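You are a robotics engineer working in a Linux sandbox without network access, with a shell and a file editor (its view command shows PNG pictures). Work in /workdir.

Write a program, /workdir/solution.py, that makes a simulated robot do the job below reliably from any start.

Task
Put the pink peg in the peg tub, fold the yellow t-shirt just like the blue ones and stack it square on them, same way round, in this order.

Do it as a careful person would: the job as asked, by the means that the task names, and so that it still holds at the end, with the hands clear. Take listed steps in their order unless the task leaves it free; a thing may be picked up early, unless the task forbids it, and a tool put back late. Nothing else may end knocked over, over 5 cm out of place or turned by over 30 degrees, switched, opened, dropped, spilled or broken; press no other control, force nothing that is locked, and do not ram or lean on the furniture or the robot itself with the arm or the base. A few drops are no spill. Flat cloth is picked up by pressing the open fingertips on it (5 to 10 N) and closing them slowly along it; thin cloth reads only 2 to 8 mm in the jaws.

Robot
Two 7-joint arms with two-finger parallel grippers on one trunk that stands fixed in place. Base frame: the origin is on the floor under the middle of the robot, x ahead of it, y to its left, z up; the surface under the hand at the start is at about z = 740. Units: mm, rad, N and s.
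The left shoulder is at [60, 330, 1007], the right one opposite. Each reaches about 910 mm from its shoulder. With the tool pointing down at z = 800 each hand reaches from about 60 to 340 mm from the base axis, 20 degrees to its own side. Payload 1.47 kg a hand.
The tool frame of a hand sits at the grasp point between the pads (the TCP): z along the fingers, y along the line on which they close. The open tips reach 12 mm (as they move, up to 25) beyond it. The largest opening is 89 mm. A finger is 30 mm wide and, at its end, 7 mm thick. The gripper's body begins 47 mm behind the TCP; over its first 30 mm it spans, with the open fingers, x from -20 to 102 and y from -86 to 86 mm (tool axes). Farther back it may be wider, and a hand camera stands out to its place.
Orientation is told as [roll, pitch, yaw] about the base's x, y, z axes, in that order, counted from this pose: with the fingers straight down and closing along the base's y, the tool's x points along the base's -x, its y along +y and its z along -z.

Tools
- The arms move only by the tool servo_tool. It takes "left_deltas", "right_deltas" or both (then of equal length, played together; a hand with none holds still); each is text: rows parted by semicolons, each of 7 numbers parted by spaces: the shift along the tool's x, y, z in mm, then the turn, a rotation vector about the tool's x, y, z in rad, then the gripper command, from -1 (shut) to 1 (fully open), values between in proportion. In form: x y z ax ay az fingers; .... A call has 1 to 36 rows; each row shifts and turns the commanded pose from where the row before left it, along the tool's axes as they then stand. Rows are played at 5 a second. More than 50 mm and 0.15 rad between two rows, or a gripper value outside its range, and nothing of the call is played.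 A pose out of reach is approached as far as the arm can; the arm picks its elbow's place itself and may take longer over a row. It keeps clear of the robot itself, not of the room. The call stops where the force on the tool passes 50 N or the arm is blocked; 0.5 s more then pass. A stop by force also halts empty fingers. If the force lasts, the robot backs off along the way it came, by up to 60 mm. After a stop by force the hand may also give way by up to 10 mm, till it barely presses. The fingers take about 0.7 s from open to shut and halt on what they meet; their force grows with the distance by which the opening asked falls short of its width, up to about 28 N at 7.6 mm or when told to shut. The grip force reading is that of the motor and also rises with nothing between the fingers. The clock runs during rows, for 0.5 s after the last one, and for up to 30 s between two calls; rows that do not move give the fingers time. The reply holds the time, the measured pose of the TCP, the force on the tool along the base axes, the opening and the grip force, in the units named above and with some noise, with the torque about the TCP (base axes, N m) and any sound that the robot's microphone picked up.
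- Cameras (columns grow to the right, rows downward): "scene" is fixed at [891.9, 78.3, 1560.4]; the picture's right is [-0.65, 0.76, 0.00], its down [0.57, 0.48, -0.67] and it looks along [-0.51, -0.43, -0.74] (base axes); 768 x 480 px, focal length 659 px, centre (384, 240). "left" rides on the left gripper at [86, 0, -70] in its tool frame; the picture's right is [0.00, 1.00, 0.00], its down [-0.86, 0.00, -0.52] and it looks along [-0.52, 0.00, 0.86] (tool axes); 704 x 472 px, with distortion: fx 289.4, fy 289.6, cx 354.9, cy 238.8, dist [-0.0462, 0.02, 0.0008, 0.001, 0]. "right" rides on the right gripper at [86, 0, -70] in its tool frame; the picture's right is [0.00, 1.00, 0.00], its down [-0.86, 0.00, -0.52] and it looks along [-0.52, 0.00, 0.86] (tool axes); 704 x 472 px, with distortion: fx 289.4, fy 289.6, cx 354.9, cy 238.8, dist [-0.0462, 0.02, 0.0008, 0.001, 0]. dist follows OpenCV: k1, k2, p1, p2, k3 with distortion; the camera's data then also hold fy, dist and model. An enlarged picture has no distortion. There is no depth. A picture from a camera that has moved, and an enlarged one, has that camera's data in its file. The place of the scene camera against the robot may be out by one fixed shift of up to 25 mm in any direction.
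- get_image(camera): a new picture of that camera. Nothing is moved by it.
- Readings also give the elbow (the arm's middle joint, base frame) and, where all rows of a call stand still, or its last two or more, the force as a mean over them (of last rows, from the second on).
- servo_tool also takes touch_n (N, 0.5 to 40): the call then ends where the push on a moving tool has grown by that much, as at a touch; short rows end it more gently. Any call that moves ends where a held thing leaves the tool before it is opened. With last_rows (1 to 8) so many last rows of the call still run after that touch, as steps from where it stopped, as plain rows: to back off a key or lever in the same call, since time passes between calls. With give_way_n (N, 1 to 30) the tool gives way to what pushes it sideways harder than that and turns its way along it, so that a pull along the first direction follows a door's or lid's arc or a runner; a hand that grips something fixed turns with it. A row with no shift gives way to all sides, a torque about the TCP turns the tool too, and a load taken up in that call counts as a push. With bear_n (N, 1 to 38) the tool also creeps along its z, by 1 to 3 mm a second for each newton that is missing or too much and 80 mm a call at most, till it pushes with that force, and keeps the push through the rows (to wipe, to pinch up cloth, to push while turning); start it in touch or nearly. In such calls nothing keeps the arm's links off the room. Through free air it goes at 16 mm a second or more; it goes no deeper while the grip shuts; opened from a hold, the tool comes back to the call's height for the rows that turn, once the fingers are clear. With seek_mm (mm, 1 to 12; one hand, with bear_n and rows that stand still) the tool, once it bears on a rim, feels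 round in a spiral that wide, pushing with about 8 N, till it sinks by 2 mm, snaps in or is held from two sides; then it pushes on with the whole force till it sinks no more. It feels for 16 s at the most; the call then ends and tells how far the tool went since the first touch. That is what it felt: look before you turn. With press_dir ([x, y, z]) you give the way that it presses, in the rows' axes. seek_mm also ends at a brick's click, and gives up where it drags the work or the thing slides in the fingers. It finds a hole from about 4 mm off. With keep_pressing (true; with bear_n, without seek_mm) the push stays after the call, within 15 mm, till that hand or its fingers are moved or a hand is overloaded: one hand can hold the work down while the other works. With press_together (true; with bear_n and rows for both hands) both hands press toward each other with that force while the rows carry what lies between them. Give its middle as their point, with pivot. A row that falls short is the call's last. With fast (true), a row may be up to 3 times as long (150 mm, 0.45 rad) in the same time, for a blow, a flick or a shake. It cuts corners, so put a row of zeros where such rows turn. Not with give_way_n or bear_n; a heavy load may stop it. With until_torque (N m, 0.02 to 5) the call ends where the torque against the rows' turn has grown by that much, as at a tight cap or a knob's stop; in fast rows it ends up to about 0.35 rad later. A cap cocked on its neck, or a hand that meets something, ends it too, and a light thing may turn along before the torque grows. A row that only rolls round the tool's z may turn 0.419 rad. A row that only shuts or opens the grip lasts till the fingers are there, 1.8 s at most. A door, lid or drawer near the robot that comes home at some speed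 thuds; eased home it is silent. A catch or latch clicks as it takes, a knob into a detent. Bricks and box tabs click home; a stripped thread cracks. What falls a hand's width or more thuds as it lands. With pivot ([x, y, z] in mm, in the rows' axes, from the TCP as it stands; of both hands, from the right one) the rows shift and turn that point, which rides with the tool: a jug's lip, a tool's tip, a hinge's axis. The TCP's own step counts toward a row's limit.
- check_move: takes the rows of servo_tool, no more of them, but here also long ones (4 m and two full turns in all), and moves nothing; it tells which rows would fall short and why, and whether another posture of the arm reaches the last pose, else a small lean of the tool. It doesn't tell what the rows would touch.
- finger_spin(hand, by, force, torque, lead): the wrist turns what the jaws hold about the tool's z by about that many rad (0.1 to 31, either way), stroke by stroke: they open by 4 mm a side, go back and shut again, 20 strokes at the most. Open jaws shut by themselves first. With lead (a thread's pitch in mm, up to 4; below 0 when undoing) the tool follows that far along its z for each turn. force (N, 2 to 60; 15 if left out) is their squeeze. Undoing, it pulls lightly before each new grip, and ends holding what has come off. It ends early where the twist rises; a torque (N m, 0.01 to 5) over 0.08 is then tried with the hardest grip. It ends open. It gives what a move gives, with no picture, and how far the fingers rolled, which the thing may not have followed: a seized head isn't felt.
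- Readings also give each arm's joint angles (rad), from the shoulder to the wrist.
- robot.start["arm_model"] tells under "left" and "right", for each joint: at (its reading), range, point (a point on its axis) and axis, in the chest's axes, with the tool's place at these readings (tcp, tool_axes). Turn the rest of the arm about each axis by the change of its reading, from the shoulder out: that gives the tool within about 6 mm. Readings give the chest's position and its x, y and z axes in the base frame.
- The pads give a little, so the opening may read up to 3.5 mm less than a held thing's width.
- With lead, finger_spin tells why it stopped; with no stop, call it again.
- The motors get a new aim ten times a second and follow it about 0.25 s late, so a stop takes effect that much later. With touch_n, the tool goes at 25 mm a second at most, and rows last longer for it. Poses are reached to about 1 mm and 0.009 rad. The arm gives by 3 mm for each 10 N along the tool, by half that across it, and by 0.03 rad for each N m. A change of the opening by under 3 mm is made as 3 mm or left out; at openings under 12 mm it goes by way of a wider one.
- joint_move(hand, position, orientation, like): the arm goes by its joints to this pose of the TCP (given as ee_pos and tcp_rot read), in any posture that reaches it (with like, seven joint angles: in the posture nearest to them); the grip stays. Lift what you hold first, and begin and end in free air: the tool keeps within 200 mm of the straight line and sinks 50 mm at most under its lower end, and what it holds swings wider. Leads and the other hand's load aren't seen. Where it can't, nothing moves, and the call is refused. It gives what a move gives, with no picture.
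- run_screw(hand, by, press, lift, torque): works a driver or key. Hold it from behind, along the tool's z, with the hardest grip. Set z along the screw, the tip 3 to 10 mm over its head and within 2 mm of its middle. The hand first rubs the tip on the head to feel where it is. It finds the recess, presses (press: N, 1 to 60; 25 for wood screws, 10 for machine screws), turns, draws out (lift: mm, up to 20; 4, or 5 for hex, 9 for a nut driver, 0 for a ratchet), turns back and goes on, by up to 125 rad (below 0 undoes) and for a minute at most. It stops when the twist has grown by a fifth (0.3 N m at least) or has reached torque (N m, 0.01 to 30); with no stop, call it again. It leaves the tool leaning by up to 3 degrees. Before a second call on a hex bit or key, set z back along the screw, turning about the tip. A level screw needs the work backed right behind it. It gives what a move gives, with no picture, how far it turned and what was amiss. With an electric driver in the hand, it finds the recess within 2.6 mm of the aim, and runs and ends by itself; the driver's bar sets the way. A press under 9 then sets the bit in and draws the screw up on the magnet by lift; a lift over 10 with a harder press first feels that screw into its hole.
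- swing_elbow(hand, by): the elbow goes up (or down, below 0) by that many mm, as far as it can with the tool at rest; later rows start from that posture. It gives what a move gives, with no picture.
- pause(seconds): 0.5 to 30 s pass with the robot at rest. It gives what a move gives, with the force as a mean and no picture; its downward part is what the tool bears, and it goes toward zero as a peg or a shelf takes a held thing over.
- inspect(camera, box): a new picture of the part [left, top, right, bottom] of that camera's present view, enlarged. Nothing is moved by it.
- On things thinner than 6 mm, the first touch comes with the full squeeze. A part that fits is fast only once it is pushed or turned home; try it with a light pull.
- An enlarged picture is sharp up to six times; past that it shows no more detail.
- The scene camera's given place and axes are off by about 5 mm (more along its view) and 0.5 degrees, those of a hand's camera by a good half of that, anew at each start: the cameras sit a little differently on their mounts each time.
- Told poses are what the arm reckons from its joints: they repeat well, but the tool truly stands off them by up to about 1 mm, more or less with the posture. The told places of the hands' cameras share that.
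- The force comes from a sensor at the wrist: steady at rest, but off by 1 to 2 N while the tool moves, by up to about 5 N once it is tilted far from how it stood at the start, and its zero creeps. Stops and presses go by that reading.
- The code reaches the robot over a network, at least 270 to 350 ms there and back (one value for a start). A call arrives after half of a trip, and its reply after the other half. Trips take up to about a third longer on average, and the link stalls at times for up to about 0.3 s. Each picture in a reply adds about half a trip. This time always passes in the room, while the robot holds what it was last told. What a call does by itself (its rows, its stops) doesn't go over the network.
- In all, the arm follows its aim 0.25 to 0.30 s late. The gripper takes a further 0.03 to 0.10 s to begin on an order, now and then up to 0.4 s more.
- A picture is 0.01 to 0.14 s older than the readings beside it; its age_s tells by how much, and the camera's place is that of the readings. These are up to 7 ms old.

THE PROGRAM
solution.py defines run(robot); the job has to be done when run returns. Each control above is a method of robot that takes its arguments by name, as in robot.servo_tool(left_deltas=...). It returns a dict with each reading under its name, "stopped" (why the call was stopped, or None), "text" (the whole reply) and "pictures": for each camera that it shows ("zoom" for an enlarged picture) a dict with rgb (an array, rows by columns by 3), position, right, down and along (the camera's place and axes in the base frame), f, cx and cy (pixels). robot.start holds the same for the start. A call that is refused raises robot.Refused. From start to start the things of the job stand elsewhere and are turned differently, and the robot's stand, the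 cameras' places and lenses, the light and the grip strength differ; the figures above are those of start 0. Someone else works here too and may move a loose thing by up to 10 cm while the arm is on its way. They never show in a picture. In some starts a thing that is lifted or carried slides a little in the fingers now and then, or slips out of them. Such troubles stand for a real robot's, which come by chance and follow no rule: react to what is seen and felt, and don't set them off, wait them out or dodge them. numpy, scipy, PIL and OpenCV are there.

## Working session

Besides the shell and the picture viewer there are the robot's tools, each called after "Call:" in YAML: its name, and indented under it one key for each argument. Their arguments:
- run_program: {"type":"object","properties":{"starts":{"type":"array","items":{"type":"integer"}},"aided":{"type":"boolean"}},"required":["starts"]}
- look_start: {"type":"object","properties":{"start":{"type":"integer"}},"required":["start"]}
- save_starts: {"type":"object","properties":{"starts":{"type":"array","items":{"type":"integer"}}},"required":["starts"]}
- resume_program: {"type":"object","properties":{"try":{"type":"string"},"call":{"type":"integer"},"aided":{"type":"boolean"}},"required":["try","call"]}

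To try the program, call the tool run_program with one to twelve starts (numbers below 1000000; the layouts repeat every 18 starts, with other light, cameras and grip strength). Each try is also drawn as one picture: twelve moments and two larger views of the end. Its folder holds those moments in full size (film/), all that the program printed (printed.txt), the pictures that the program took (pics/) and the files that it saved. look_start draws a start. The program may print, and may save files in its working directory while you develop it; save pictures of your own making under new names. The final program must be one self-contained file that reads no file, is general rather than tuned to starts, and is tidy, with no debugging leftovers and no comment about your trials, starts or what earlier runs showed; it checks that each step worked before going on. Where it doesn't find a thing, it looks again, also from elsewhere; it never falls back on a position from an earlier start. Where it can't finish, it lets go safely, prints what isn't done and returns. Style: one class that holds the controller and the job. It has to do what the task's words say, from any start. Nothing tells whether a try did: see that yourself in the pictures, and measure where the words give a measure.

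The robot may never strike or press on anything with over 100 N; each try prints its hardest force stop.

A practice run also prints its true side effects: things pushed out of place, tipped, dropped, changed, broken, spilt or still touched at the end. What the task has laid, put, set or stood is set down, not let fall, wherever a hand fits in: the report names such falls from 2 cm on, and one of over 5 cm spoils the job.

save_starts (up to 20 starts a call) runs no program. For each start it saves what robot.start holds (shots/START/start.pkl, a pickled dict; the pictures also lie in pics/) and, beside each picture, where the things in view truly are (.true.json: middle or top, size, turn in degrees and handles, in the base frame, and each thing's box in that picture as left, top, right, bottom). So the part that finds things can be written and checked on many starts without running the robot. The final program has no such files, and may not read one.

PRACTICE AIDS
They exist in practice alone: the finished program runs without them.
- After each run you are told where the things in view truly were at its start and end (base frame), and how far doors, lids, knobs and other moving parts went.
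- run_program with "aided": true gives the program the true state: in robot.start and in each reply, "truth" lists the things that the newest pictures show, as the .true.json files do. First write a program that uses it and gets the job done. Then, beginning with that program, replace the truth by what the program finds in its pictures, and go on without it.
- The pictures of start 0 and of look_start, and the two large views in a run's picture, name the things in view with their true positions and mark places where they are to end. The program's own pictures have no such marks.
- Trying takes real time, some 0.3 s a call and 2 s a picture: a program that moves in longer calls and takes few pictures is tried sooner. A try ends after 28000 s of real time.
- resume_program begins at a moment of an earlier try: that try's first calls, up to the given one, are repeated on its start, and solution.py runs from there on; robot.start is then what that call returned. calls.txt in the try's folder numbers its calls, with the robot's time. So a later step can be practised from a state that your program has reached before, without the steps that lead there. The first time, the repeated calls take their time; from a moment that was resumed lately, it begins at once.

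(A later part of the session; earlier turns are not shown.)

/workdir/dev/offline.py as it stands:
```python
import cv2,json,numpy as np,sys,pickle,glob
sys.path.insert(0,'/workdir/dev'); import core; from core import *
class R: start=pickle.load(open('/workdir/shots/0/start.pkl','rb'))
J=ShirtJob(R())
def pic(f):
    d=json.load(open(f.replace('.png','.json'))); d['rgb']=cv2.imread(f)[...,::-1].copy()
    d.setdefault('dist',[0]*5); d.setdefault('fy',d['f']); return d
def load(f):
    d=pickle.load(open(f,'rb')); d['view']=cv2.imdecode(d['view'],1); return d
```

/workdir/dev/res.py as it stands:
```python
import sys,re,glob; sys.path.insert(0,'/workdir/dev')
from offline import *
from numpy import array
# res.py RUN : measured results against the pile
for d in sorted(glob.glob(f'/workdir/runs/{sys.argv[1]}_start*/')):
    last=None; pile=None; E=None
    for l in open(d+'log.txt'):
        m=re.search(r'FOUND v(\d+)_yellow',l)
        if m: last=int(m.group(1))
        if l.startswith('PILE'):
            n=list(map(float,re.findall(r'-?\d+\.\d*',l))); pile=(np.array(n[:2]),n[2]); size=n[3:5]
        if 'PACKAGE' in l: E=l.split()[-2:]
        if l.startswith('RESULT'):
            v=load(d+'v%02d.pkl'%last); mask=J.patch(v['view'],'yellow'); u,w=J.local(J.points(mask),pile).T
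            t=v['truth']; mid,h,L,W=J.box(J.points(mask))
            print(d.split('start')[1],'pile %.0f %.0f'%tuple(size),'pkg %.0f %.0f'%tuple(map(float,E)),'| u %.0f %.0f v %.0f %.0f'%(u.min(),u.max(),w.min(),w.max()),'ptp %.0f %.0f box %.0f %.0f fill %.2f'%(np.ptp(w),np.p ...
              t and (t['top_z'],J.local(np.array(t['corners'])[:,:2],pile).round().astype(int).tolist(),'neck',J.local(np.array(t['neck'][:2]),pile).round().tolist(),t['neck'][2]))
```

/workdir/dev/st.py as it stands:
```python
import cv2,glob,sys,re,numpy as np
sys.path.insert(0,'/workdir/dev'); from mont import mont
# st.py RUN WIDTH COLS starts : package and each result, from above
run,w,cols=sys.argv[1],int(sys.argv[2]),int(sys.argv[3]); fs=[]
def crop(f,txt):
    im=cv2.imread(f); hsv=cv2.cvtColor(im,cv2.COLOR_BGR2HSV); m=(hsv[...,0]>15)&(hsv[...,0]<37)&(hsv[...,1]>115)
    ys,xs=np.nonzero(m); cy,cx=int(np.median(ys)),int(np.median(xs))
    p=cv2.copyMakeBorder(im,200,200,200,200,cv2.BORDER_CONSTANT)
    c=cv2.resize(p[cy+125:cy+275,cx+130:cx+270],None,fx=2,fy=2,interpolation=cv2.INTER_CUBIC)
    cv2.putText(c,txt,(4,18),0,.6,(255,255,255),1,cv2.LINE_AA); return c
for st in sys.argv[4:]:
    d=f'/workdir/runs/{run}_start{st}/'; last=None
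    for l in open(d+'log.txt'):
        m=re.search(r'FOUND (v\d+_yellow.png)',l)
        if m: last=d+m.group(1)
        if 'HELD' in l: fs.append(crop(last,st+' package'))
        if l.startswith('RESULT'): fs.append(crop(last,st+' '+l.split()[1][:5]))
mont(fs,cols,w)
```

Call:
run_program:
  starts: [105,177,108,163,164,165,167,168,170,172,176,179]
  aided: true

```text
start 105: the program ran to its end; ended at 579 s after 238 calls; force stops 0; side effects: none; picture: runs/030_start105/film.png
truly, at the start (base frame, mm): pink peg middle [755.0, 141.0, 748.0], turned 73.0 degrees; tee peg tub top [715.0, -45.0, 744.0], turned -90.0 degrees; yellow t-shirt middle [642.0, 419.0, 774.0], its own corners (two of the hem, then the upper outer ends) [[574.0, 410.0, 742.0], [629.0, 417.0, 741.0], [683.0, 330.0, 741.0], [572.0, 492.0, 745.0]], the middle of its top edge [733.0, 426.0, 742.0], 21% lying open; folded blue t-shirt middle [531.0, 23.0, 771.0], turned -87.0 degrees; folded blue t-shirt middle [530.0, 27.0, 750.0], turned -90.0 degrees; peg tub middle [715.0, -45.0, 757.0], turned -90.0 degrees
truly, at the end (base frame, mm): pink peg middle [712.0, -48.0, 752.0], turned -88.0 degrees; tee peg tub top [715.0, -45.0, 744.0], turned -90.0 degrees; yellow t-shirt middle [504.0, 23.0, 793.0], its own corners (two of the hem, then the upper outer ends) [[604.0, 70.0, 791.0], [604.0, -17.0, 789.0], [482.0, 47.0, 796.0], [493.0, 14.0, 786.0]], the middle of its top edge [598.0, 41.0, 803.0], 28% lying open

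start 177: the program ran to its end; ended at 898 s after 354 calls; force stops 0; side effects: none; picture: runs/030_start177/film.png
truly, at the start (base frame, mm): pink peg middle [755.0, 141.0, 748.0], turned 73.0 degrees; tee peg tub top [715.0, -45.0, 744.0], turned -90.0 degrees; yellow t-shirt middle [642.0, 419.0, 774.0], its own corners (two of the hem, then the upper outer ends) [[574.0, 410.0, 742.0], [629.0, 417.0, 741.0], [683.0, 330.0, 741.0], [572.0, 492.0, 745.0]], the middle of its top edge [733.0, 426.0, 742.0], 21% lying open; folded blue t-shirt middle [531.0, 23.0, 771.0], turned -87.0 degrees; folded blue t-shirt middle [530.0, 27.0, 750.0], turned -90.0 degrees; peg tub middle [715.0, -45.0, 757.0], turned -90.0 degrees
truly, at the end (base frame, mm): pink peg middle [716.0, -40.0, 752.0], turned -88.0 degrees; tee peg tub top [716.0, -45.0, 744.0], turned -90.0 degrees; yellow t-shirt middle [507.0, 23.0, 794.0], its own corners (two of the hem, then the upper outer ends) [[575.0, 67.0, 792.0], [599.0, -26.0, 790.0], [519.0, 40.0, 805.0], [500.0, -13.0, 788.0]], the middle of its top edge [611.0, 30.0, 786.0], 28% lying open

start 108: the program ran to its end; ended at 501 s after 211 calls; force stops 0; side effects: none; picture: runs/030_start108/film.png
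truly, at the start (base frame, mm): pink peg middle [682.0, -441.0, 748.0], turned 118.0 degrees; tee peg tub top [665.0, -595.0, 744.0], turned -90.0 degrees; yellow t-shirt middle [528.0, -134.0, 774.0], its own corners (two of the hem, then the upper outer ends) [[465.0, -108.0, 742.0], [516.0, -130.0, 741.0], [518.0, -232.0, 741.0], [505.0, -36.0, 745.0]], the middle of its top edge [610.0, -175.0, 742.0], 21% lying open; folded blue t-shirt middle [484.0, -549.0, 771.0], turned -88.0 degrees; folded blue t-shirt middle [482.0, -545.0, 750.0], turned -91.0 degrees; peg tub middle [665.0, -595.0, 757.0], turned -90.0 degrees
truly, at the end (base frame, mm): pink peg middle [668.0, -595.0, 752.0], turned 90.0 degrees; tee peg tub top [665.0, -595.0, 744.0], turned -90.0 degrees; yellow t-shirt middle [471.0, -529.0, 794.0], its own corners (two of the hem, then the upper outer ends) [[564.0, -506.0, 793.0], [574.0, -559.0, 796.0], [477.0, -545.0, 797.0], [474.0, -512.0, 787.0]], the middle of its top edge [569.0, -538.0, 803.0], 24% lying open; folded blue t-shirt middle [484.0, -549.0, 771.0], turned -88.0 degrees; folded blue t-shirt middle [482.0, -545.0, 750.0], turned -91.0 degrees; peg tub middle [665.0, -595.0, 757.0], turned -90.0 degrees
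retrying: the shirt is on the pile, but it is not of the size of the others and its edges are off
not done: folding and stacking the shirt; seeing that the peg is still in the tub

start 163: the program ran to its end; ended at 463 s after 186 calls; force stops 0; side effects: none; picture: runs/030_start163/film.png
truly, at the start (base frame, mm): pink peg middle [572.0, -147.0, 748.0], turned -72.0 degrees; tee peg tub top [665.0, -395.0, 744.0], turned -90.0 degrees; yellow t-shirt middle [597.0, 47.0, 774.0], its own corners (two of the hem, then the upper outer ends) [[531.0, 65.0, 742.0], [584.0, 50.0, 741.0], [600.0, -51.0, 741.0], [561.0, 142.0, 745.0]], the middle of its top edge [684.0, 18.0, 742.0], 21% lying open; folded blue t-shirt middle [483.0, -333.0, 771.0], turned -89.0 degrees; folded blue t-shirt middle [481.0, -330.0, 750.0], turned -91.0 degrees; peg tub middle [665.0, -395.0, 757.0], turned -90.0 degrees
truly, at the end (base frame, mm): pink peg middle [663.0, -395.0, 752.0], turned 90.0 degrees; tee peg tub top [665.0, -395.0, 744.0], turned -90.0 degrees; yellow t-shirt middle [459.0, -332.0, 794.0], its own corners (two of the hem, then the upper outer ends) [[569.0, -285.0, 794.0], [533.0, -384.0, 803.0], [429.0, -287.0, 805.0], [429.0, -366.0, 794.0]], the middle of its top edge [543.0, -327.0, 789.0], 26% lying open; folded blue t-shirt middle [483.0, -333.0, 771.0], turned -89.0 degrees; folded blue t-shirt middle [481.0, -330.0, 750.0], turned -91.0 degrees; peg tub middle [665.0, -395.0, 757.0], turned -90.0 degrees
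retrying: the shirt is on the pile, but it is rumpled
not done: folding and stacking the shirt; seeing that the peg is still in the tub

start 164: the program ran to its end; ended at 549 s after 230 calls; force stops 0; side effects: none; picture: runs/030_start164/film.png
truly, at the start (base frame, mm): pink peg middle [751.0, -253.0, 748.0], turned -169.0 degrees; tee peg tub top [665.0, -395.0, 744.0], turned -90.0 degrees; yellow t-shirt middle [519.0, 163.0, 774.0], its own corners (two of the hem, then the upper outer ends) [[451.0, 175.0, 742.0], [506.0, 164.0, 741.0], [530.0, 66.0, 741.0], [475.0, 254.0, 745.0]], the middle of its top edge [608.0, 142.0, 742.0], 21% lying open; folded blue t-shirt middle [482.0, -333.0, 771.0], turned -89.0 degrees; folded blue t-shirt middle [480.0, -330.0, 750.0], turned -91.0 degrees
truly, at the end (base frame, mm): pink peg middle [670.0, -397.0, 752.0], turned 90.0 degrees; tee peg tub top [665.0, -395.0, 744.0], turned -90.0 degrees; yellow t-shirt middle [464.0, -339.0, 793.0], its own corners (two of the hem, then the upper outer ends) [[546.0, -326.0, 794.0], [570.0, -374.0, 791.0], [498.0, -397.0, 790.0], [417.0, -352.0, 792.0]], the middle of its top edge [564.0, -320.0, 792.0], 27% lying open; folded blue t-shirt middle [482.0, -333.0, 771.0], turned -89.0 degrees; folded blue t-shirt middle [480.0, -330.0, 750.0], turned -91.0 degrees; peg tub middle [665.0, -395.0, 757.0], turned -90.0 degrees
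retrying: the peg is not in the hand

start 165: the program ran to its end; ended at 501 s after 210 calls; force stops 0; side effects: none; picture: runs/030_start165/film.png
truly, at the start (base frame, mm): pink peg middle [618.0, -19.0, 748.0], turned 106.0 degrees; tee peg tub top [665.0, -295.0, 744.0], turned -90.0 degrees; yellow t-shirt middle [563.0, 171.0, 774.0], its own corners (two of the hem, then the upper outer ends) [[501.0, 200.0, 742.0], [551.0, 176.0, 741.0], [549.0, 74.0, 741.0], [544.0, 270.0, 745.0]], the middle of its top edge [644.0, 127.0, 742.0], 21% lying open; folded blue t-shirt middle [482.0, -207.0, 771.0], turned -89.0 degrees; folded blue t-shirt middle [480.0, -204.0, 750.0], turned -92.0 degrees; peg tub middle [665.0, -295.0, 757.0], turned -90.0 degrees
truly, at the end (base frame, mm): pink peg middle [668.0, -298.0, 752.0], turned 89.0 degrees; tee peg tub top [665.0, -295.0, 744.0], turned -90.0 degrees; yellow t-shirt middle [456.0, -212.0, 793.0], its own corners (two of the hem, then the upper outer ends) [[560.0, -174.0, 795.0], [531.0, -298.0, 800.0], [443.0, -277.0, 791.0], [432.0, -216.0, 790.0]], the middle of its top edge [558.0, -213.0, 788.0], 28% lying open; peg tub middle [665.0, -295.0, 757.0], turned -90.0 degrees; folded blue t-shirt middle [482.0, -207.0, 771.0], turned -89.0 degrees; folded blue t-shirt middle [480.0, -204.0, 750.0], turned -92.0 degrees

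start 167: the program ran to its end; ended at 511 s after 211 calls; force stops 0; side effects: none; picture: runs/030_start167/film.png
truly, at the start (base frame, mm): pink peg middle [632.0, 1.0, 748.0], turned -107.0 degrees; tee peg tub top [715.0, -245.0, 744.0], turned -90.0 degrees; yellow t-shirt middle [520.0, 200.0, 774.0], its own corners (two of the hem, then the upper outer ends) [[452.0, 210.0, 742.0], [507.0, 201.0, 741.0], [534.0, 103.0, 741.0], [474.0, 290.0, 745.0]], the middle of its top edge [610.0, 181.0, 742.0], 21% lying open; folded blue t-shirt middle [533.0, -183.0, 771.0], turned -89.0 degrees; folded blue t-shirt middle [531.0, -180.0, 750.0], turned -91.0 degrees; peg tub middle [715.0, -245.0, 757.0], turned -90.0 degrees
truly, at the end (base frame, mm): pink peg middle [712.0, -249.0, 752.0], turned -89.0 degrees; tee peg tub top [715.0, -245.0, 744.0], turned -90.0 degrees; yellow t-shirt middle [512.0, -173.0, 793.0], its own corners (two of the hem, then the upper outer ends) [[607.0, -149.0, 791.0], [614.0, -251.0, 801.0], [515.0, -173.0, 797.0], [487.0, -176.0, 789.0]], the middle of its top edge [617.0, -163.0, 788.0], 27% lying open; folded blue t-shirt middle [533.0, -183.0, 771.0], turned -89.0 degrees; folded blue t-shirt middle [531.0, -180.0, 750.0], turned -91.0 degrees; peg tub middle [715.0, -245.0, 757.0], turned -90.0 degrees

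start 168: the program ran to its end; ended at 756 s after 301 calls; force stops 0; side effects: none; picture: runs/030_start168/film.png
truly, at the start (base frame, mm): pink peg middle [740.0, 101.0, 748.0], turned 116.0 degrees; tee peg tub top [715.0, -145.0, 744.0], turned -90.0 degrees; yellow t-shirt middle [580.0, 397.0, 774.0], its own corners (two of the hem, then the upper outer ends) [[514.0, 415.0, 742.0], [567.0, 400.0, 741.0], [583.0, 299.0, 741.0], [544.0, 492.0, 745.0]], the middle of its top edge [667.0, 368.0, 742.0], 21% lying open; folded blue t-shirt middle [533.0, -83.0, 771.0], turned -89.0 degrees; folded blue t-shirt middle [531.0, -80.0, 750.0], turned -91.0 degrees
truly, at the end (base frame, mm): pink peg middle [716.0, -154.0, 752.0], turned 119.0 degrees; tee peg tub top [711.0, -145.0, 744.0], turned -90.0 degrees; yellow t-shirt middle [500.0, -85.0, 794.0], its own corners (two of the hem, then the upper outer ends) [[610.0, -36.0, 801.0], [556.0, -101.0, 795.0], [523.0, -81.0, 795.0], [503.0, -105.0, 787.0]], the middle of its top edge [600.0, -71.0, 793.0], 28% lying open; folded blue t-shirt middle [533.0, -83.0, 771.0], turned -89.0 degrees

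start 170: the program ran to its end; ended at 510 s after 203 calls; force stops 0; side effects: none; picture: runs/030_start170/film.png
truly, at the start (base frame, mm): pink peg middle [695.0, -85.0, 748.0], turned -76.0 degrees; tee peg tub top [765.0, -345.0, 744.0], turned -90.0 degrees; yellow t-shirt middle [658.0, 74.0, 774.0], its own corners (two of the hem, then the upper outer ends) [[591.0, 88.0, 742.0], [645.0, 76.0, 741.0], [666.0, -24.0, 741.0], [617.0, 166.0, 745.0]], the middle of its top edge [746.0, 49.0, 742.0], 21% lying open; folded blue t-shirt middle [583.0, -283.0, 771.0], turned -89.0 degrees; folded blue t-shirt middle [581.0, -280.0, 750.0], turned -91.0 degrees
truly, at the end (base frame, mm): pink peg middle [770.0, -347.0, 752.0], turned 102.0 degrees; tee peg tub top [765.0, -345.0, 744.0], turned -90.0 degrees; yellow t-shirt middle [566.0, -278.0, 794.0], its own corners (two of the hem, then the upper outer ends) [[675.0, -242.0, 791.0], [676.0, -332.0, 801.0], [538.0, -254.0, 797.0], [535.0, -246.0, 788.0]], the middle of its top edge [660.0, -269.0, 788.0], 28% lying open; folded blue t-shirt middle [583.0, -283.0, 771.0], turned -89.0 degrees; folded blue t-shirt middle [581.0, -280.0, 750.0], turned -91.0 degrees; peg tub middle [765.0, -345.0, 757.0], turned -90.0 degrees

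start 172: the program ran to its end; ended at 510 s after 212 calls; force stops 0; side effects: none; picture: runs/030_start172/film.png
truly, at the start (base frame, mm): pink peg middle [759.0, -321.0, 748.0], turned -96.0 degrees; tee peg tub top [665.0, -495.0, 744.0], turned -90.0 degrees; yellow t-shirt middle [502.0, 63.0, 774.0], its own corners (two of the hem, then the upper outer ends) [[434.0, 52.0, 742.0], [489.0, 60.0, 741.0], [545.0, -25.0, 741.0], [430.0, 134.0, 745.0]], the middle of its top edge [593.0, 73.0, 742.0], 21% lying open; folded blue t-shirt middle [561.0, -300.0, 771.0], turned -78.0 degrees; folded blue t-shirt middle [560.0, -291.0, 750.0], turned -81.0 degrees; peg tub middle [665.0, -495.0, 757.0], turned -90.0 degrees
truly, at the end (base frame, mm): pink peg middle [666.0, -496.0, 752.0], turned 89.0 degrees; tee peg tub top [665.0, -495.0, 744.0], turned -90.0 degrees; yellow t-shirt middle [542.0, -309.0, 792.0], its own corners (two of the hem, then the upper outer ends) [[614.0, -265.0, 790.0], [664.0, -327.0, 793.0], [571.0, -338.0, 787.0], [509.0, -333.0, 792.0]], the middle of its top edge [647.0, -294.0, 788.0], 28% lying open; folded blue t-shirt middle [561.0, -300.0, 771.0], turned -78.0 degrees; peg tub middle [665.0, -495.0, 757.0], turned -90.0 degrees; folded blue t-shirt middle [560.0, -291.0, 750.0], turned -81.0 degrees

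start 176: the program ran to its end; ended at 533 s after 230 calls; force stops 0; side effects: none; picture: runs/030_start176/film.png
truly, at the start (base frame, mm): pink peg middle [613.0, -46.0, 748.0], turned -112.0 degrees; tee peg tub top [665.0, -295.0, 744.0], turned -90.0 degrees; yellow t-shirt middle [555.0, 164.0, 774.0], its own corners (two of the hem, then the upper outer ends) [[491.0, 138.0, 742.0], [543.0, 159.0, 741.0], [616.0, 88.0, 741.0], [469.0, 218.0, 745.0]], the middle of its top edge [642.0, 193.0, 742.0], 21% lying open; folded blue t-shirt middle [481.0, -224.0, 771.0], turned -89.0 degrees; folded blue t-shirt middle [480.0, -221.0, 750.0], turned -92.0 degrees; peg tub middle [665.0, -295.0, 757.0], turned -90.0 degrees
truly, at the end (base frame, mm): pink peg middle [666.0, -302.0, 752.0], turned -91.0 degrees; tee peg tub top [665.0, -295.0, 744.0], turned -90.0 degrees; yellow t-shirt middle [462.0, -220.0, 793.0], its own corners (two of the hem, then the upper outer ends) [[545.0, -211.0, 790.0], [570.0, -265.0, 791.0], [476.0, -260.0, 786.0], [443.0, -186.0, 800.0]], the middle of its top edge [565.0, -202.0, 795.0], 27% lying open; folded blue t-shirt middle [482.0, -224.0, 771.0], turned -89.0 degrees; peg tub middle [665.0, -295.0, 757.0], turned -90.0 degrees; folded blue t-shirt middle [480.0, -221.0, 750.0], turned -92.0 degrees
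retrying: the peg is not in the hand

start 179: the program ran to its end; ended at 465 s after 201 calls; force stops 0; side effects: none; picture: runs/030_start179/film.png
truly, at the start (base frame, mm): pink peg middle [579.0, 237.0, 748.0], turned -91.0 degrees; tee peg tub top [665.0, -95.0, 744.0], turned -90.0 degrees; yellow t-shirt middle [577.0, 397.0, 774.0], its own corners (two of the hem, then the upper outer ends) [[512.0, 420.0, 742.0], [565.0, 401.0, 741.0], [572.0, 299.0, 741.0], [549.0, 494.0, 745.0]], the middle of its top edge [662.0, 361.0, 742.0], 21% lying open; folded blue t-shirt middle [483.0, -33.0, 771.0], turned -89.0 degrees; folded blue t-shirt middle [481.0, -30.0, 750.0], turned -91.0 degrees; peg tub middle [665.0, -95.0, 757.0], turned -90.0 degrees
truly, at the end (base frame, mm): pink peg middle [664.0, -98.0, 752.0], turned -79.0 degrees; tee peg tub top [665.0, -95.0, 744.0], turned -90.0 degrees; yellow t-shirt middle [459.0, -35.0, 792.0], its own corners (two of the hem, then the upper outer ends) [[562.0, -6.0, 790.0], [551.0, -66.0, 796.0], [435.0, -40.0, 791.0], [410.0, -50.0, 787.0]], the middle of its top edge [557.0, -39.0, 791.0], 28% lying open
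```

```bash
cd /workdir; python3 dev/res.py 030 | cut -c1-200; for d in runs/030_*; do echo $d; grep -E 'FAULTS|TUG|TROUBLE|HELD|FLAT|WOULD|CREASES|COLLAR' $d/log.txt | cut -c1-120 | tr '\n' '|'; echo; done; python3 dev/st.py 030 200 8 105 177 108 163 164 165 167 168 170 172 176 179
```

```text
105/ pile 221 182 pkg 212 192 | u -99 96 v -3 215 ptp 218 194 box 216 196 fill 0.94 (824.0, [[-88, 5], [-77, 202], [93, 200], [95, 14]], 'neck', [17.0, 179.0], 807.0)
105/ pile 221 182 pkg 212 192 | u -99 96 v -3 215 ptp 218 194 box 216 196 fill 0.93 (824.0, [[-88, 5], [-77, 202], [93, 200], [95, 14]], 'neck', [17.0, 179.0], 807.0)
105/ pile 221 182 pkg 212 192 | u -101 98 v -7 215 ptp 222 199 box 220 200 fill 0.92 (814.0, [[-88, 4], [-78, 205], [95, 201], [93, 7]], 'neck', [18.0, 180.0], 803.0)
108/ pile 223 182 pkg 218 190 | u -69 114 v 6 217 ptp 212 183 box 212 182 fill 0.87 (831.0, [[-71, 14], [-75, 201], [91, 206], [103, 30]], 'neck', [-7.0, 195.0], 807.0)
108/ pile 223 182 pkg 218 190 | u -70 114 v 10 217 ptp 207 185 box 208 182 fill 0.88 (827.0, [[-71, 16], [-76, 200], [91, 207], [104, 30]], 'neck', [-9.0, 193.0], 808.0)
108/ pile 223 182 pkg 218 190 | u -70 116 v 10 217 ptp 207 186 box 208 184 fill 0.87 (827.0, [[-71, 16], [-76, 200], [91, 207], [104, 30]], 'neck', [-9.0, 193.0], 808.0)
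108/ pile 223 182 pkg 218 190 | u -73 112 v 11 217 ptp 206 185 box 207 183 fill 0.91 (817.0, [[-74, 14], [-78, 204], [93, 207], [102, 23]], 'neck', [-1.0, 197.0], 803.0)
163/ pile 223 182 pkg 204 182 | u -91 93 v 4 223 ptp 219 184 box 219 184 fill 0.90 (826.0, [[-88, 22], [-76, 209], [87, 205], [93, 16]], 'neck', [4.0, 177.0], 798.0)
163/ pile 223 182 pkg 204 182 | u -91 93 v 4 223 ptp 219 184 box 219 184 fill 0.90 (826.0, [[-88, 22], [-76, 209], [87, 205], [93, 16]], 'neck', [4.0, 177.0], 798.0)
163/ pile 223 182 pkg 204 182 | u -93 90 v -0 224 ptp 224 184 box 224 182 fill 0.92 (822.0, [[-91, 17], [-63, 222], [94, 201], [91, 15]], 'neck', [5.0, 175.0], 789.0)
164/ pile 224 184 pkg 212 195 | u -105 94 v 8 223 ptp 215 199 box 210 202 fill 0.85 (833.0, [[-99, 15], [-76, 216], [83, 190], [89, 20]], 'neck', [12.0, 188.0], 802.0)
164/ pile 224 184 pkg 212 195 | u -105 94 v 10 223 ptp 213 199 box 209 202 fill 0.86 (832.0, [[-98, 15], [-77, 217], [81, 191], [89, 22]], 'neck', [15.0, 191.0], 794.0)
164/ pile 224 184 pkg 212 195 | u -105 94 v 10 223 ptp 213 199 box 209 202 fill 0.86 (832.0, [[-98, 15], [-77, 217], [81, 191], [89, 22]], 'neck', [15.0, 191.0], 794.0)
164/ pile 224 184 pkg 212 195 | u -106 94 v 4 225 ptp 221 200 box 215 203 fill 0.86 (816.0, [[-99, 9], [-79, 219], [79, 193], [86, 11]], 'neck', [13.0, 191.0], 792.0)
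165/ pile 218 180 pkg 216 188 | u -98 94 v -2 212 ptp 214 192 box 214 191 fill 0.93 (822.0, [[-90, 2], [-83, 191], [80, 205], [86, 0]], 'neck', [-8.0, 190.0], 788.0)
165/ pile 218 180 pkg 216 188 | u -98 94 v -2 212 ptp 214 192 box 214 191 fill 0.93 (822.0, [[-90, 2], [-83, 191], [80, 205], [86, 0]], 'neck', [-8.0, 190.0], 788.0)
165/ pile 218 180 pkg 216 188 | u -98 96 v -5 214 ptp 219 194 box 218 193 fill 0.92 (814.0, [[-90, -2], [-85, 193], [82, 206], [86, -2]], 'neck', [-6.0, 189.0], 788.0)
167/ pile 222 180 pkg 216 205 | u -94 106 v -2 206 ptp 208 200 box 208 200 fill 0.92 (826.0, [[-85, 21], [-76, 201], [84, 207], [101, 11]], 'neck', [17.0, 193.0], 793.0)
167/ pile 222 180 pkg 216 205 | u -96 108 v 2 206 ptp 204 204 box 204 204 fill 0.91 (826.0, [[-85, 25], [-80, 204], [84, 208], [100, 13]], 'neck', [14.0, 195.0], 789.0)
167/ pile 222 180 pkg 216 205 | u -96 108 v 4 208 ptp 204 204 box 204 204 fill 0.90 (826.0, [[-85, 25], [-80, 204], [87, 204], [101, 15]], 'neck', [17.0, 198.0], 788.0)
167/ pile 222 180 pkg 216 205 | u -96 108 v -0 208 ptp 208 204 box 208 204 fill 0.91 (818.0, [[-85, 18], [-81, 204], [87, 204], [99, 9]], 'neck', [17.0, 197.0], 788.0)
168/ pile 223 182 pkg 216 189 | u -104 95 v -11 213 ptp 224 199 box 224 199 fill 0.91 (827.0, [[-92, 12], [-65, 204], [89, 206], [89, -4]], 'neck', [5.0, 161.0], 815.0)
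168/ pile 223 182 pkg 216 189 | u -106 97 v -10 213 ptp 224 203 box 222 201 fill 0.91 (824.0, [[-93, 13], [-73, 206], [89, 206], [89, -4]], 'neck', [5.0, 181.0], 808.0)
168/ pile 223 182 pkg 216 189 | u -106 97 v -10 213 ptp 224 203 box 223 201 fill 0.90 (824.0, [[-93, 13], [-73, 206], [89, 206], [89, -4]], 'neck', [5.0, 181.0], 808.0)
168/ pile 223 182 pkg 216 189 | u -106 97 v -14 213 ptp 228 203 box 226 200 fill 0.91 (816.0, [[-92, 10], [-72, 207], [93, 207], [88, -7]], 'neck', [9.0, 184.0], 793.0)
170/ pile 222 183 pkg 206 189 | u -99 98 v 15 228 ptp 213 197 box 214 195 fill 0.92 (836.0, [[-99, 25], [-85, 222], [85, 209], [82, 22]], 'neck', [0.0, 150.0], 811.0)
170/ pile 222 183 pkg 206 189 | u -99 98 v 15 228 ptp 213 197 box 213 196 fill 0.92 (836.0, [[-99, 25], [-85, 222], [85, 209], [82, 22]], 'neck', [0.0, 150.0], 811.0)
170/ pile 222 183 pkg 206 189 | u -99 99 v 9 230 ptp 220 199 box 221 195 fill 0.92 (825.0, [[-100, 22], [-87, 226], [94, 206], [79, 16]], 'neck', [6.0, 189.0], 788.0)
172/ pile 221 181 pkg 220 200 | u -113 96 v -2 211 ptp 213 209 box 205 203 fill 0.94 (822.0, [[-107, 21], [-95, 208], [88, 193], [88, 1]], 'neck', [-13.0, 194.0], 787.0)
172/ pile 221 181 pkg 220 200 | u -111 97 v 2 211 ptp 209 208 box 204 203 fill 0.94 (820.0, [[-104, 21], [-94, 208], [91, 193], [90, 4]], 'neck', [-13.0, 197.0], 788.0)
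172/ pile 221 181 pkg 220 200 | u -111 97 v 2 211 ptp 209 209 box 204 203 fill 0.94 (820.0, [[-104, 21], [-94, 208], [91, 193], [90, 4]], 'neck', [-13.0, 197.0], 788.0)
172/ pile 221 181 pkg 220 200 | u -109 97 v -2 215 ptp 217 206 box 213 202 fill 0.93 (812.0, [[-104, 16], [-96, 209], [91, 194], [89, 0]], 'neck', [-12.0, 197.0], 788.0)
176/ pile 220 180 pkg 219 194 | u -101 98 v 6 208 ptp 203 200 box 201 199 fill 0.93 (830.0, [[-98, 13], [-81, 208], [83, 195], [94, 6]], 'neck', [12.0, 158.0], 811.0)
176/ pile 220 180 pkg 219 194 | u -100 98 v 6 210 ptp 204 198 box 201 198 fill 0.93 (827.0, [[-98, 13], [-81, 208], [81, 194], [94, 7]], 'neck', [25.0, 194.0], 796.0)
176/ pile 220 180 pkg 219 194 | u -101 98 v 7 210 ptp 203 200 box 201 199 fill 0.93 (827.0, [[-98, 13], [-81, 208], [81, 194], [94, 7]], 'neck', [25.0, 194.0], 796.0)
176/ pile 220 180 pkg 219 194 | u -98 99 v 1 214 ptp 213 197 box 212 197 fill 0.92 (819.0, [[-94, 9], [-83, 209], [76, 202], [92, 1]], 'neck', [21.0, 196.0], 795.0)
177/ pile 223 183 pkg 216 203 | u -106 98 v 3 216 ptp 213 205 box 210 206 fill 0.93 (829.0, [[-89, 6], [-79, 194], [89, 200], [96, 12]], 'neck', [2.0, 191.0], 796.0)
177/ pile 223 183 pkg 216 203 | u -106 97 v 7 218 ptp 211 203 box 210 204 fill 0.93 (826.0, [[-88, 8], [-83, 197], [89, 201], [95, 14]], 'neck', [2.0, 193.0], 791.0)
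177/ pile 223 183 pkg 216 203 | u -106 97 v 6 218 ptp 211 203 box 210 204 fill 0.93 (826.0, [[-88, 8], [-83, 197], [89, 201], [95, 14]], 'neck', [2.0, 193.0], 791.0)
177/ pile 223 183 pkg 216 203 | u -105 99 v -0 218 ptp 218 204 box 216 204 fill 0.93 (817.0, [[-88, 5], [-82, 199], [90, 203], [96, 10]], 'neck', [5.0, 192.0], 786.0)
179/ pile 226 184 pkg 217 199 | u -108 94 v 2 220 ptp 218 202 box 218 202 fill 0.92 (824.0, [[-104, 7], [-78, 210], [83, 201], [88, 13]], 'neck', [-11.0, 187.0], 792.0)
179/ pile 226 184 pkg 217 199 | u -108 94 v 2 220 ptp 218 202 box 218 202 fill 0.92 (824.0, [[-104, 7], [-78, 210], [83, 201], [88, 13]], 'neck', [-11.0, 187.0], 792.0)
179/ pile 226 184 pkg 217 199 | u -104 90 v -4 220 ptp 224 194 box 224 194 fill 0.95 (813.0, [[-104, 8], [-81, 212], [87, 203], [88, 6]], 'neck', [-9.0, 187.0], 791.0)
runs/030_start105
FLAT 123 (array([809.65914874, 230.16327817]), np.float64(2.787801611705884))|  COLLAR -4.800000000000001|  FAULTS [-17.97, -19.83, -2.0, -0.06, -0.21] fill 0.9|  HELD -20 [212. 222.] 56 [[-78.0, 178.0], [38.0, 183.0]] [7.7, 8.4] [[-74.0, 157.0], [20.0, 164.0]]|  TUG 58 207.6531036787942 13.738116413979242|  FAULTS [-10.43, -11.92, -7.0, -0.08, -0.18] fill 0.92|  CREASES 0.063612275|
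runs/030_start108
FLAT 87 (array([790.31144972,  -4.04297222]), np.float64(-3.1751161298494606))|  COLLAR 11.200000000000001|  FAULTS [-13.15, -18.16, -5.53, -0.05, -0.23] fill 0.89|  HELD 4 [222. 225.] 57 [[-62.0, 186.0], [54.0, 188.0]] [7.1, 8.7] [[-50.0, 170.0], [48.0, 167.0]]|  TUG -58 204.03422443754326 18.63751323335518|  TUG 58 215.00468218408832 7.6670554868101135|  FAULTS [1.97, 0.03, -6.62, -0.07, -0.23] fill 0.91|  CREASES 0.056635655|  TROUBLE the shirt is on the pile, but it is not of the size of the others and its edges are off|
runs/030_start163
FLAT 89 (array([779.37034797,  29.89625373]), np.float64(-3.130280035772344))|  COLLAR 4.800000000000001|  FAULTS [-6.22, -6.67, -8.79, -0.11, -0.25] fill 0.95|  HELD -10 [208. 207.] 56 [[-68.0, 172.0], [48.0, 171.0]] [8.0, 7.6] [[-54.0, 152.0], [42.0, 151.0]]|  TUG 58 211.64058504096843 11.162362957078443|  FAULTS [-16.39, -17.44, -7.2, -0.08, -0.24] fill 0.92|  CREASES 0.25768092|  TROUBLE the shirt is on the pile, but it is rumpled|
runs/030_start164
  TROUBLE the peg is not in the hand|FLAT 104 (array([778.47186692,  14.54597646]), np.float64(3.087282366020697))|  COLLAR 15.0|  FAULTS [-7.45, -15.62, -3.93, -0.04, -0.18] fill 0.88|  HELD -12 [216. 219.] 56 [[-70.0, 181.0], [46.0, 182.0]] [8.0, 7.2] [[-59.0, 164.0], [40.0, 163.0]]|  TUG 58 195.95752791678808 27.868872840047857|  TUG -58 221.53531085857983 2.2910898982561037|  FAULTS [-10.67, -9.46, -3.46, -0.02, -0.02] fill 0.86|  CREASES 0.08592601|
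runs/030_start165
FLAT 92 (array([791.42846694, 149.29986118]), np.float64(-3.056694425628598))|  COLLAR 1.6|  FAULTS [-17.7, -19.93, -4.96, -0.06, -0.24] fill 0.9|  HELD 2 [222. 223.] 56 [[-56.0, 186.0], [60.0, 187.0]] [9.2, 8.8] [[-50.0, 167.0], [53.0, 166.0]]|  TUG 58 208.03820843675686 9.956145811290014|  FAULTS [-12.29, -14.0, -6.63, -0.08, -0.2] fill 0.92|  CREASES 0.093363695|
runs/030_start167
FLAT 92 (array([841.11546476,  72.45568694]), np.float64(2.9328888177321955))|  COLLAR -1.6|  FAULTS [-1.61, -12.58, -4.43, -0.01, -0.15] fill 0.85|  HELD -12 [217. 225.] 56 [[-70.0, 183.0], [46.0, 187.0]] [11.2, 9.6] [[-63.0, 163.0], [37.0, 167.0]]|  TUG -58 203.99998474121094 17.999984741210938|  TUG 58 205.99998474121094 15.999984741210938|  FAULTS [-1.0, -4.0, -7.0, -0.07, -0.26] fill 0.91|  CREASES 0.13885295|
runs/030_start168
FLAT 174 (array([842.64531864, 151.42530292]), np.float64(2.947557866439701))|  COLLAR -8.0|  FAULTS [-17.49, -19.56, -2.07, -0.06, -0.22] fill 0.9|  HELD -10 [211. 225.] 56 [[-68.0, 178.0], [48.0, 185.0]] [8.4, 6.4] [[-63.0, 159.0], [39.0, 166.0]]|  TUG -58 206.37297699058442 16.393243102189018|  TUG 58 211.7422146641267 11.024005428646745|  FAULTS [-5.75, -8.58, -5.1, -0.07, -0.1] fill 0.91|  CREASES 0.10975236|
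runs/030_start170
FLAT 91 (array([868.72167859,  28.69608303]), np.float64(3.0189666813976537))|  COLLAR 4.800000000000001|  FAULTS [-11.22, -10.93, -8.09, -0.09, -0.26] fill 0.93|  HELD -12 [213. 210.] 56 [[-70.0, 176.0], [46.0, 175.0]] [8.1, 9.6] [[-58.0, 158.0], [39.0, 155.0]]|  TUG 58 216.16146258428913 5.832037171570249|  FAULTS [-11.34, -8.54, -5.32, -0.08, -0.11] fill 0.92|  CREASES 0.09263343|
runs/030_start172
FLAT 87 (array([782.9849831 ,  62.61274456]), np.float64(-3.17433073693776))|  COLLAR 6.4|  FAULTS [-6.94, -15.13, -4.41, -0.06, -0.21] fill 0.9|  HELD 8 [224. 226.] 60 [[-50.0, 187.0], [66.0, 188.0]] [8.4, 8.7] [[-37.0, 168.0], [59.0, 167.0]]|  TUG 58 197.40669041767345 23.645418346974992|  TUG -58 210.63944655947552 10.412662205172921|  FAULTS [-1.4, -5.34, -6.17, -0.09, -0.14] fill 0.93|  CREASES 0.06568331|
runs/030_start176
  TROUBLE the peg is not in the hand|FLAT 105 (array([782.29221146, 131.30829258]), np.float64(3.0977026918246966))|  COLLAR 12.8|  FAULTS [-11.57, -17.69, -4.0, -0.05, -0.18] fill 0.89|  HELD -8 [221. 227.] 58 [[-66.0, 186.0], [50.0, 189.0]] [8.4, 8.4] [[-60.0, 169.0], [42.0, 169.0]]|  TUG 58 199.70666594423156 19.829009104596565|  TUG -58 207.288353865752 12.247321183076139|  FAULTS [-8.08, -12.38, -4.13, -0.08, -0.23] fill 0.92|  CREASES 0.07805422|
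runs/030_start177
FLAT 217 (array([824.3885026 , 253.14083382]), np.float64(2.80092702943963))|  COLLAR 6.4|  FAULTS [-6.65, -15.26, -5.69, -0.07, -0.24] fill 0.91|  HELD -2 [222. 219.] 56 [[-60.0, 185.0], [56.0, 183.0]] [8.7, 7.2] [[-57.0, 163.0], [37.0, 166.0]]|  TUG -58 202.4076797269291 20.48222810998496|  TUG 58 213.065099363535 9.82480847337905|  FAULTS [-5.85, -10.51, -7.0, -0.09, -0.18] fill 0.93|  CREASES 0.05875256|
runs/030_start179
FLAT 79 (array([783.96211251, 181.35795757]), np.float64(2.8180566428273024))|  COLLAR -1.6|  FAULTS [-8.64, -16.11, -4.88, -0.06, -0.25] fill 0.9|  HELD 6 [222. 222.] 56 [[-52.0, 186.0], [64.0, 186.0]] [8.4, 8.7] [[-49.0, 167.0], [57.0, 166.0]]|  TUG 58 214.0000457763672 11.999923706054688|  FAULTS [-13.0, -12.0, -7.0, -0.11, -0.26] fill 0.95|  CREASES 0.06512684|
```

View /tmp/m.png

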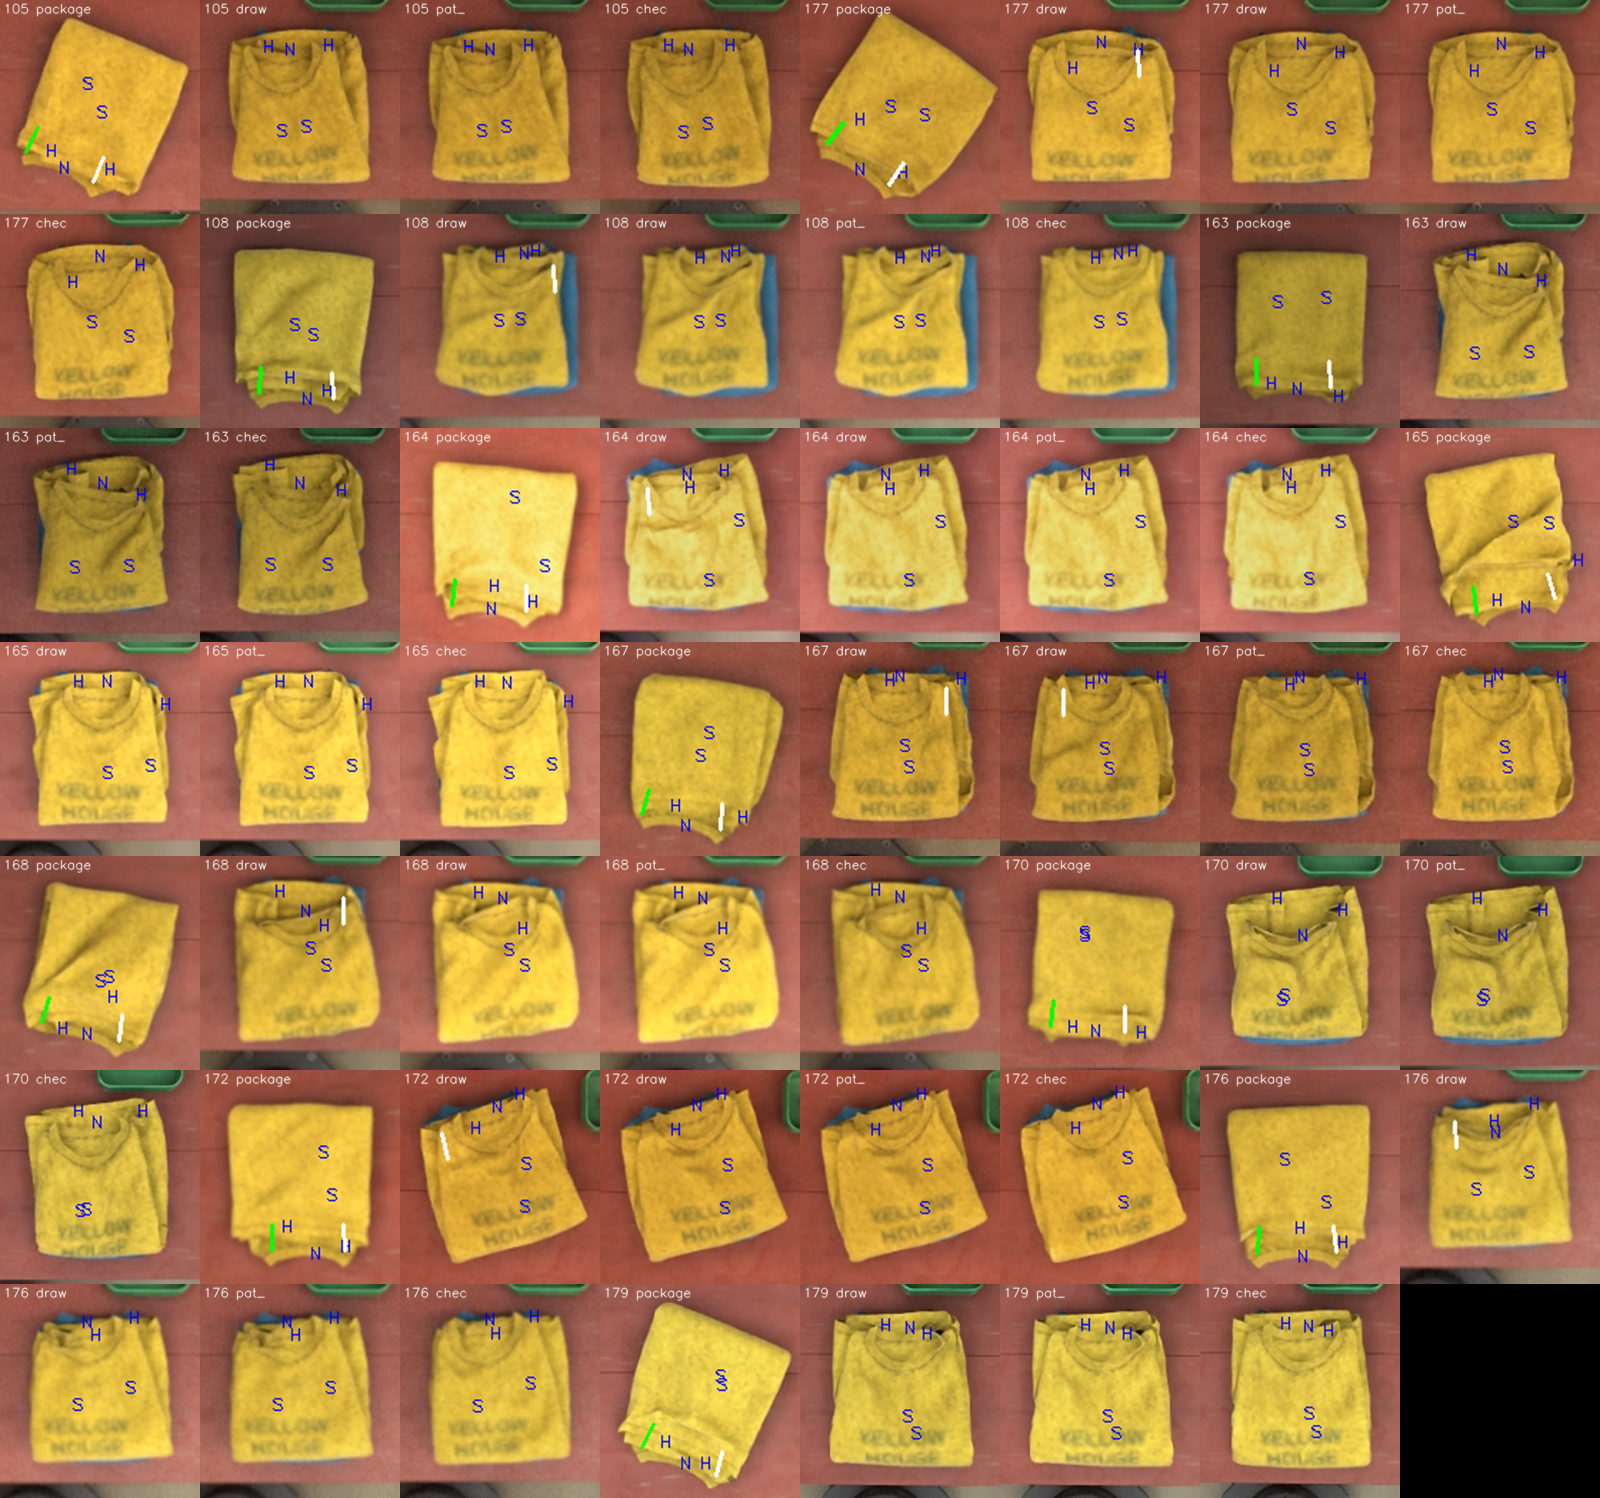

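```bash
cd /workdir; ls; ls dev; wc -l dev/core.py dev/wrap.py dev/exp.py; cat dev/build.sh; cat dev/exp.py
```

```text
dev
pics
runs
shots
solution.py
start0
__pycache__
att.py
build.sh
colstat.py
core.py
core_013.py
core_014.py
core_023.py
core_024.py
core_025.py
core_026.py
core_027.py
core_028.py
core_029.py
core_030.py
dbg.py
dbg2.py
ed.py
exp.py
exp_014.py
exp_023.py
exp_024.py
exp_027.py
fin.py
geo.py
lib.py
mock.py
mont.py
neat.py
off.py
offline.py
one.py
prt.py
prt2.py
prt3.py
res.py
seq.py
sn.py
snaps.py
st.py
tips.py
wrap.py
 1157 dev/core.py
   72 dev/wrap.py
   24 dev/exp.py
 1253 total
cd /workdir; cat dev/core.py dev/wrap.py dev/exp.py > solution.py; python3 -m pyflakes solution.py 2>/dev/null; python3 -c "import ast;ast.parse(open('solution.py').read())"
import sys
ATTEMPTS = 1
class Exp(Dev):
    def spread(s):
        flat = super().spread(); s.log('FLAT', s.n, flat[1]); return flat
    def find_pile(s):
        p = super().find_pile(); s.log('PILE', *p); return p
    def stack(s, heading):
        try: s.check_package(heading, (222, 181))
        except RuntimeError as e: s.log('  WOULD REDO', e)
        return super().stack(heading)
    def on_pile(s, pile, size):
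        r = super().on_pile(pile, size); name = sys._getframe(1).f_code.co_name[:4]
        s.log('RESULT', name, s.shirt())
        if name == 'chec': s.snap(name, [*s.world(pile, 0, 115), 790])
        return r
    def snap(s, name, *a):
        if name == 'chec': super().snap(name, *a)
def run(robot):
    s = Exp(robot)
    try:
        s.do_job()
    except Exception:
        s.log('CRASH', traceback.format_exc())
```

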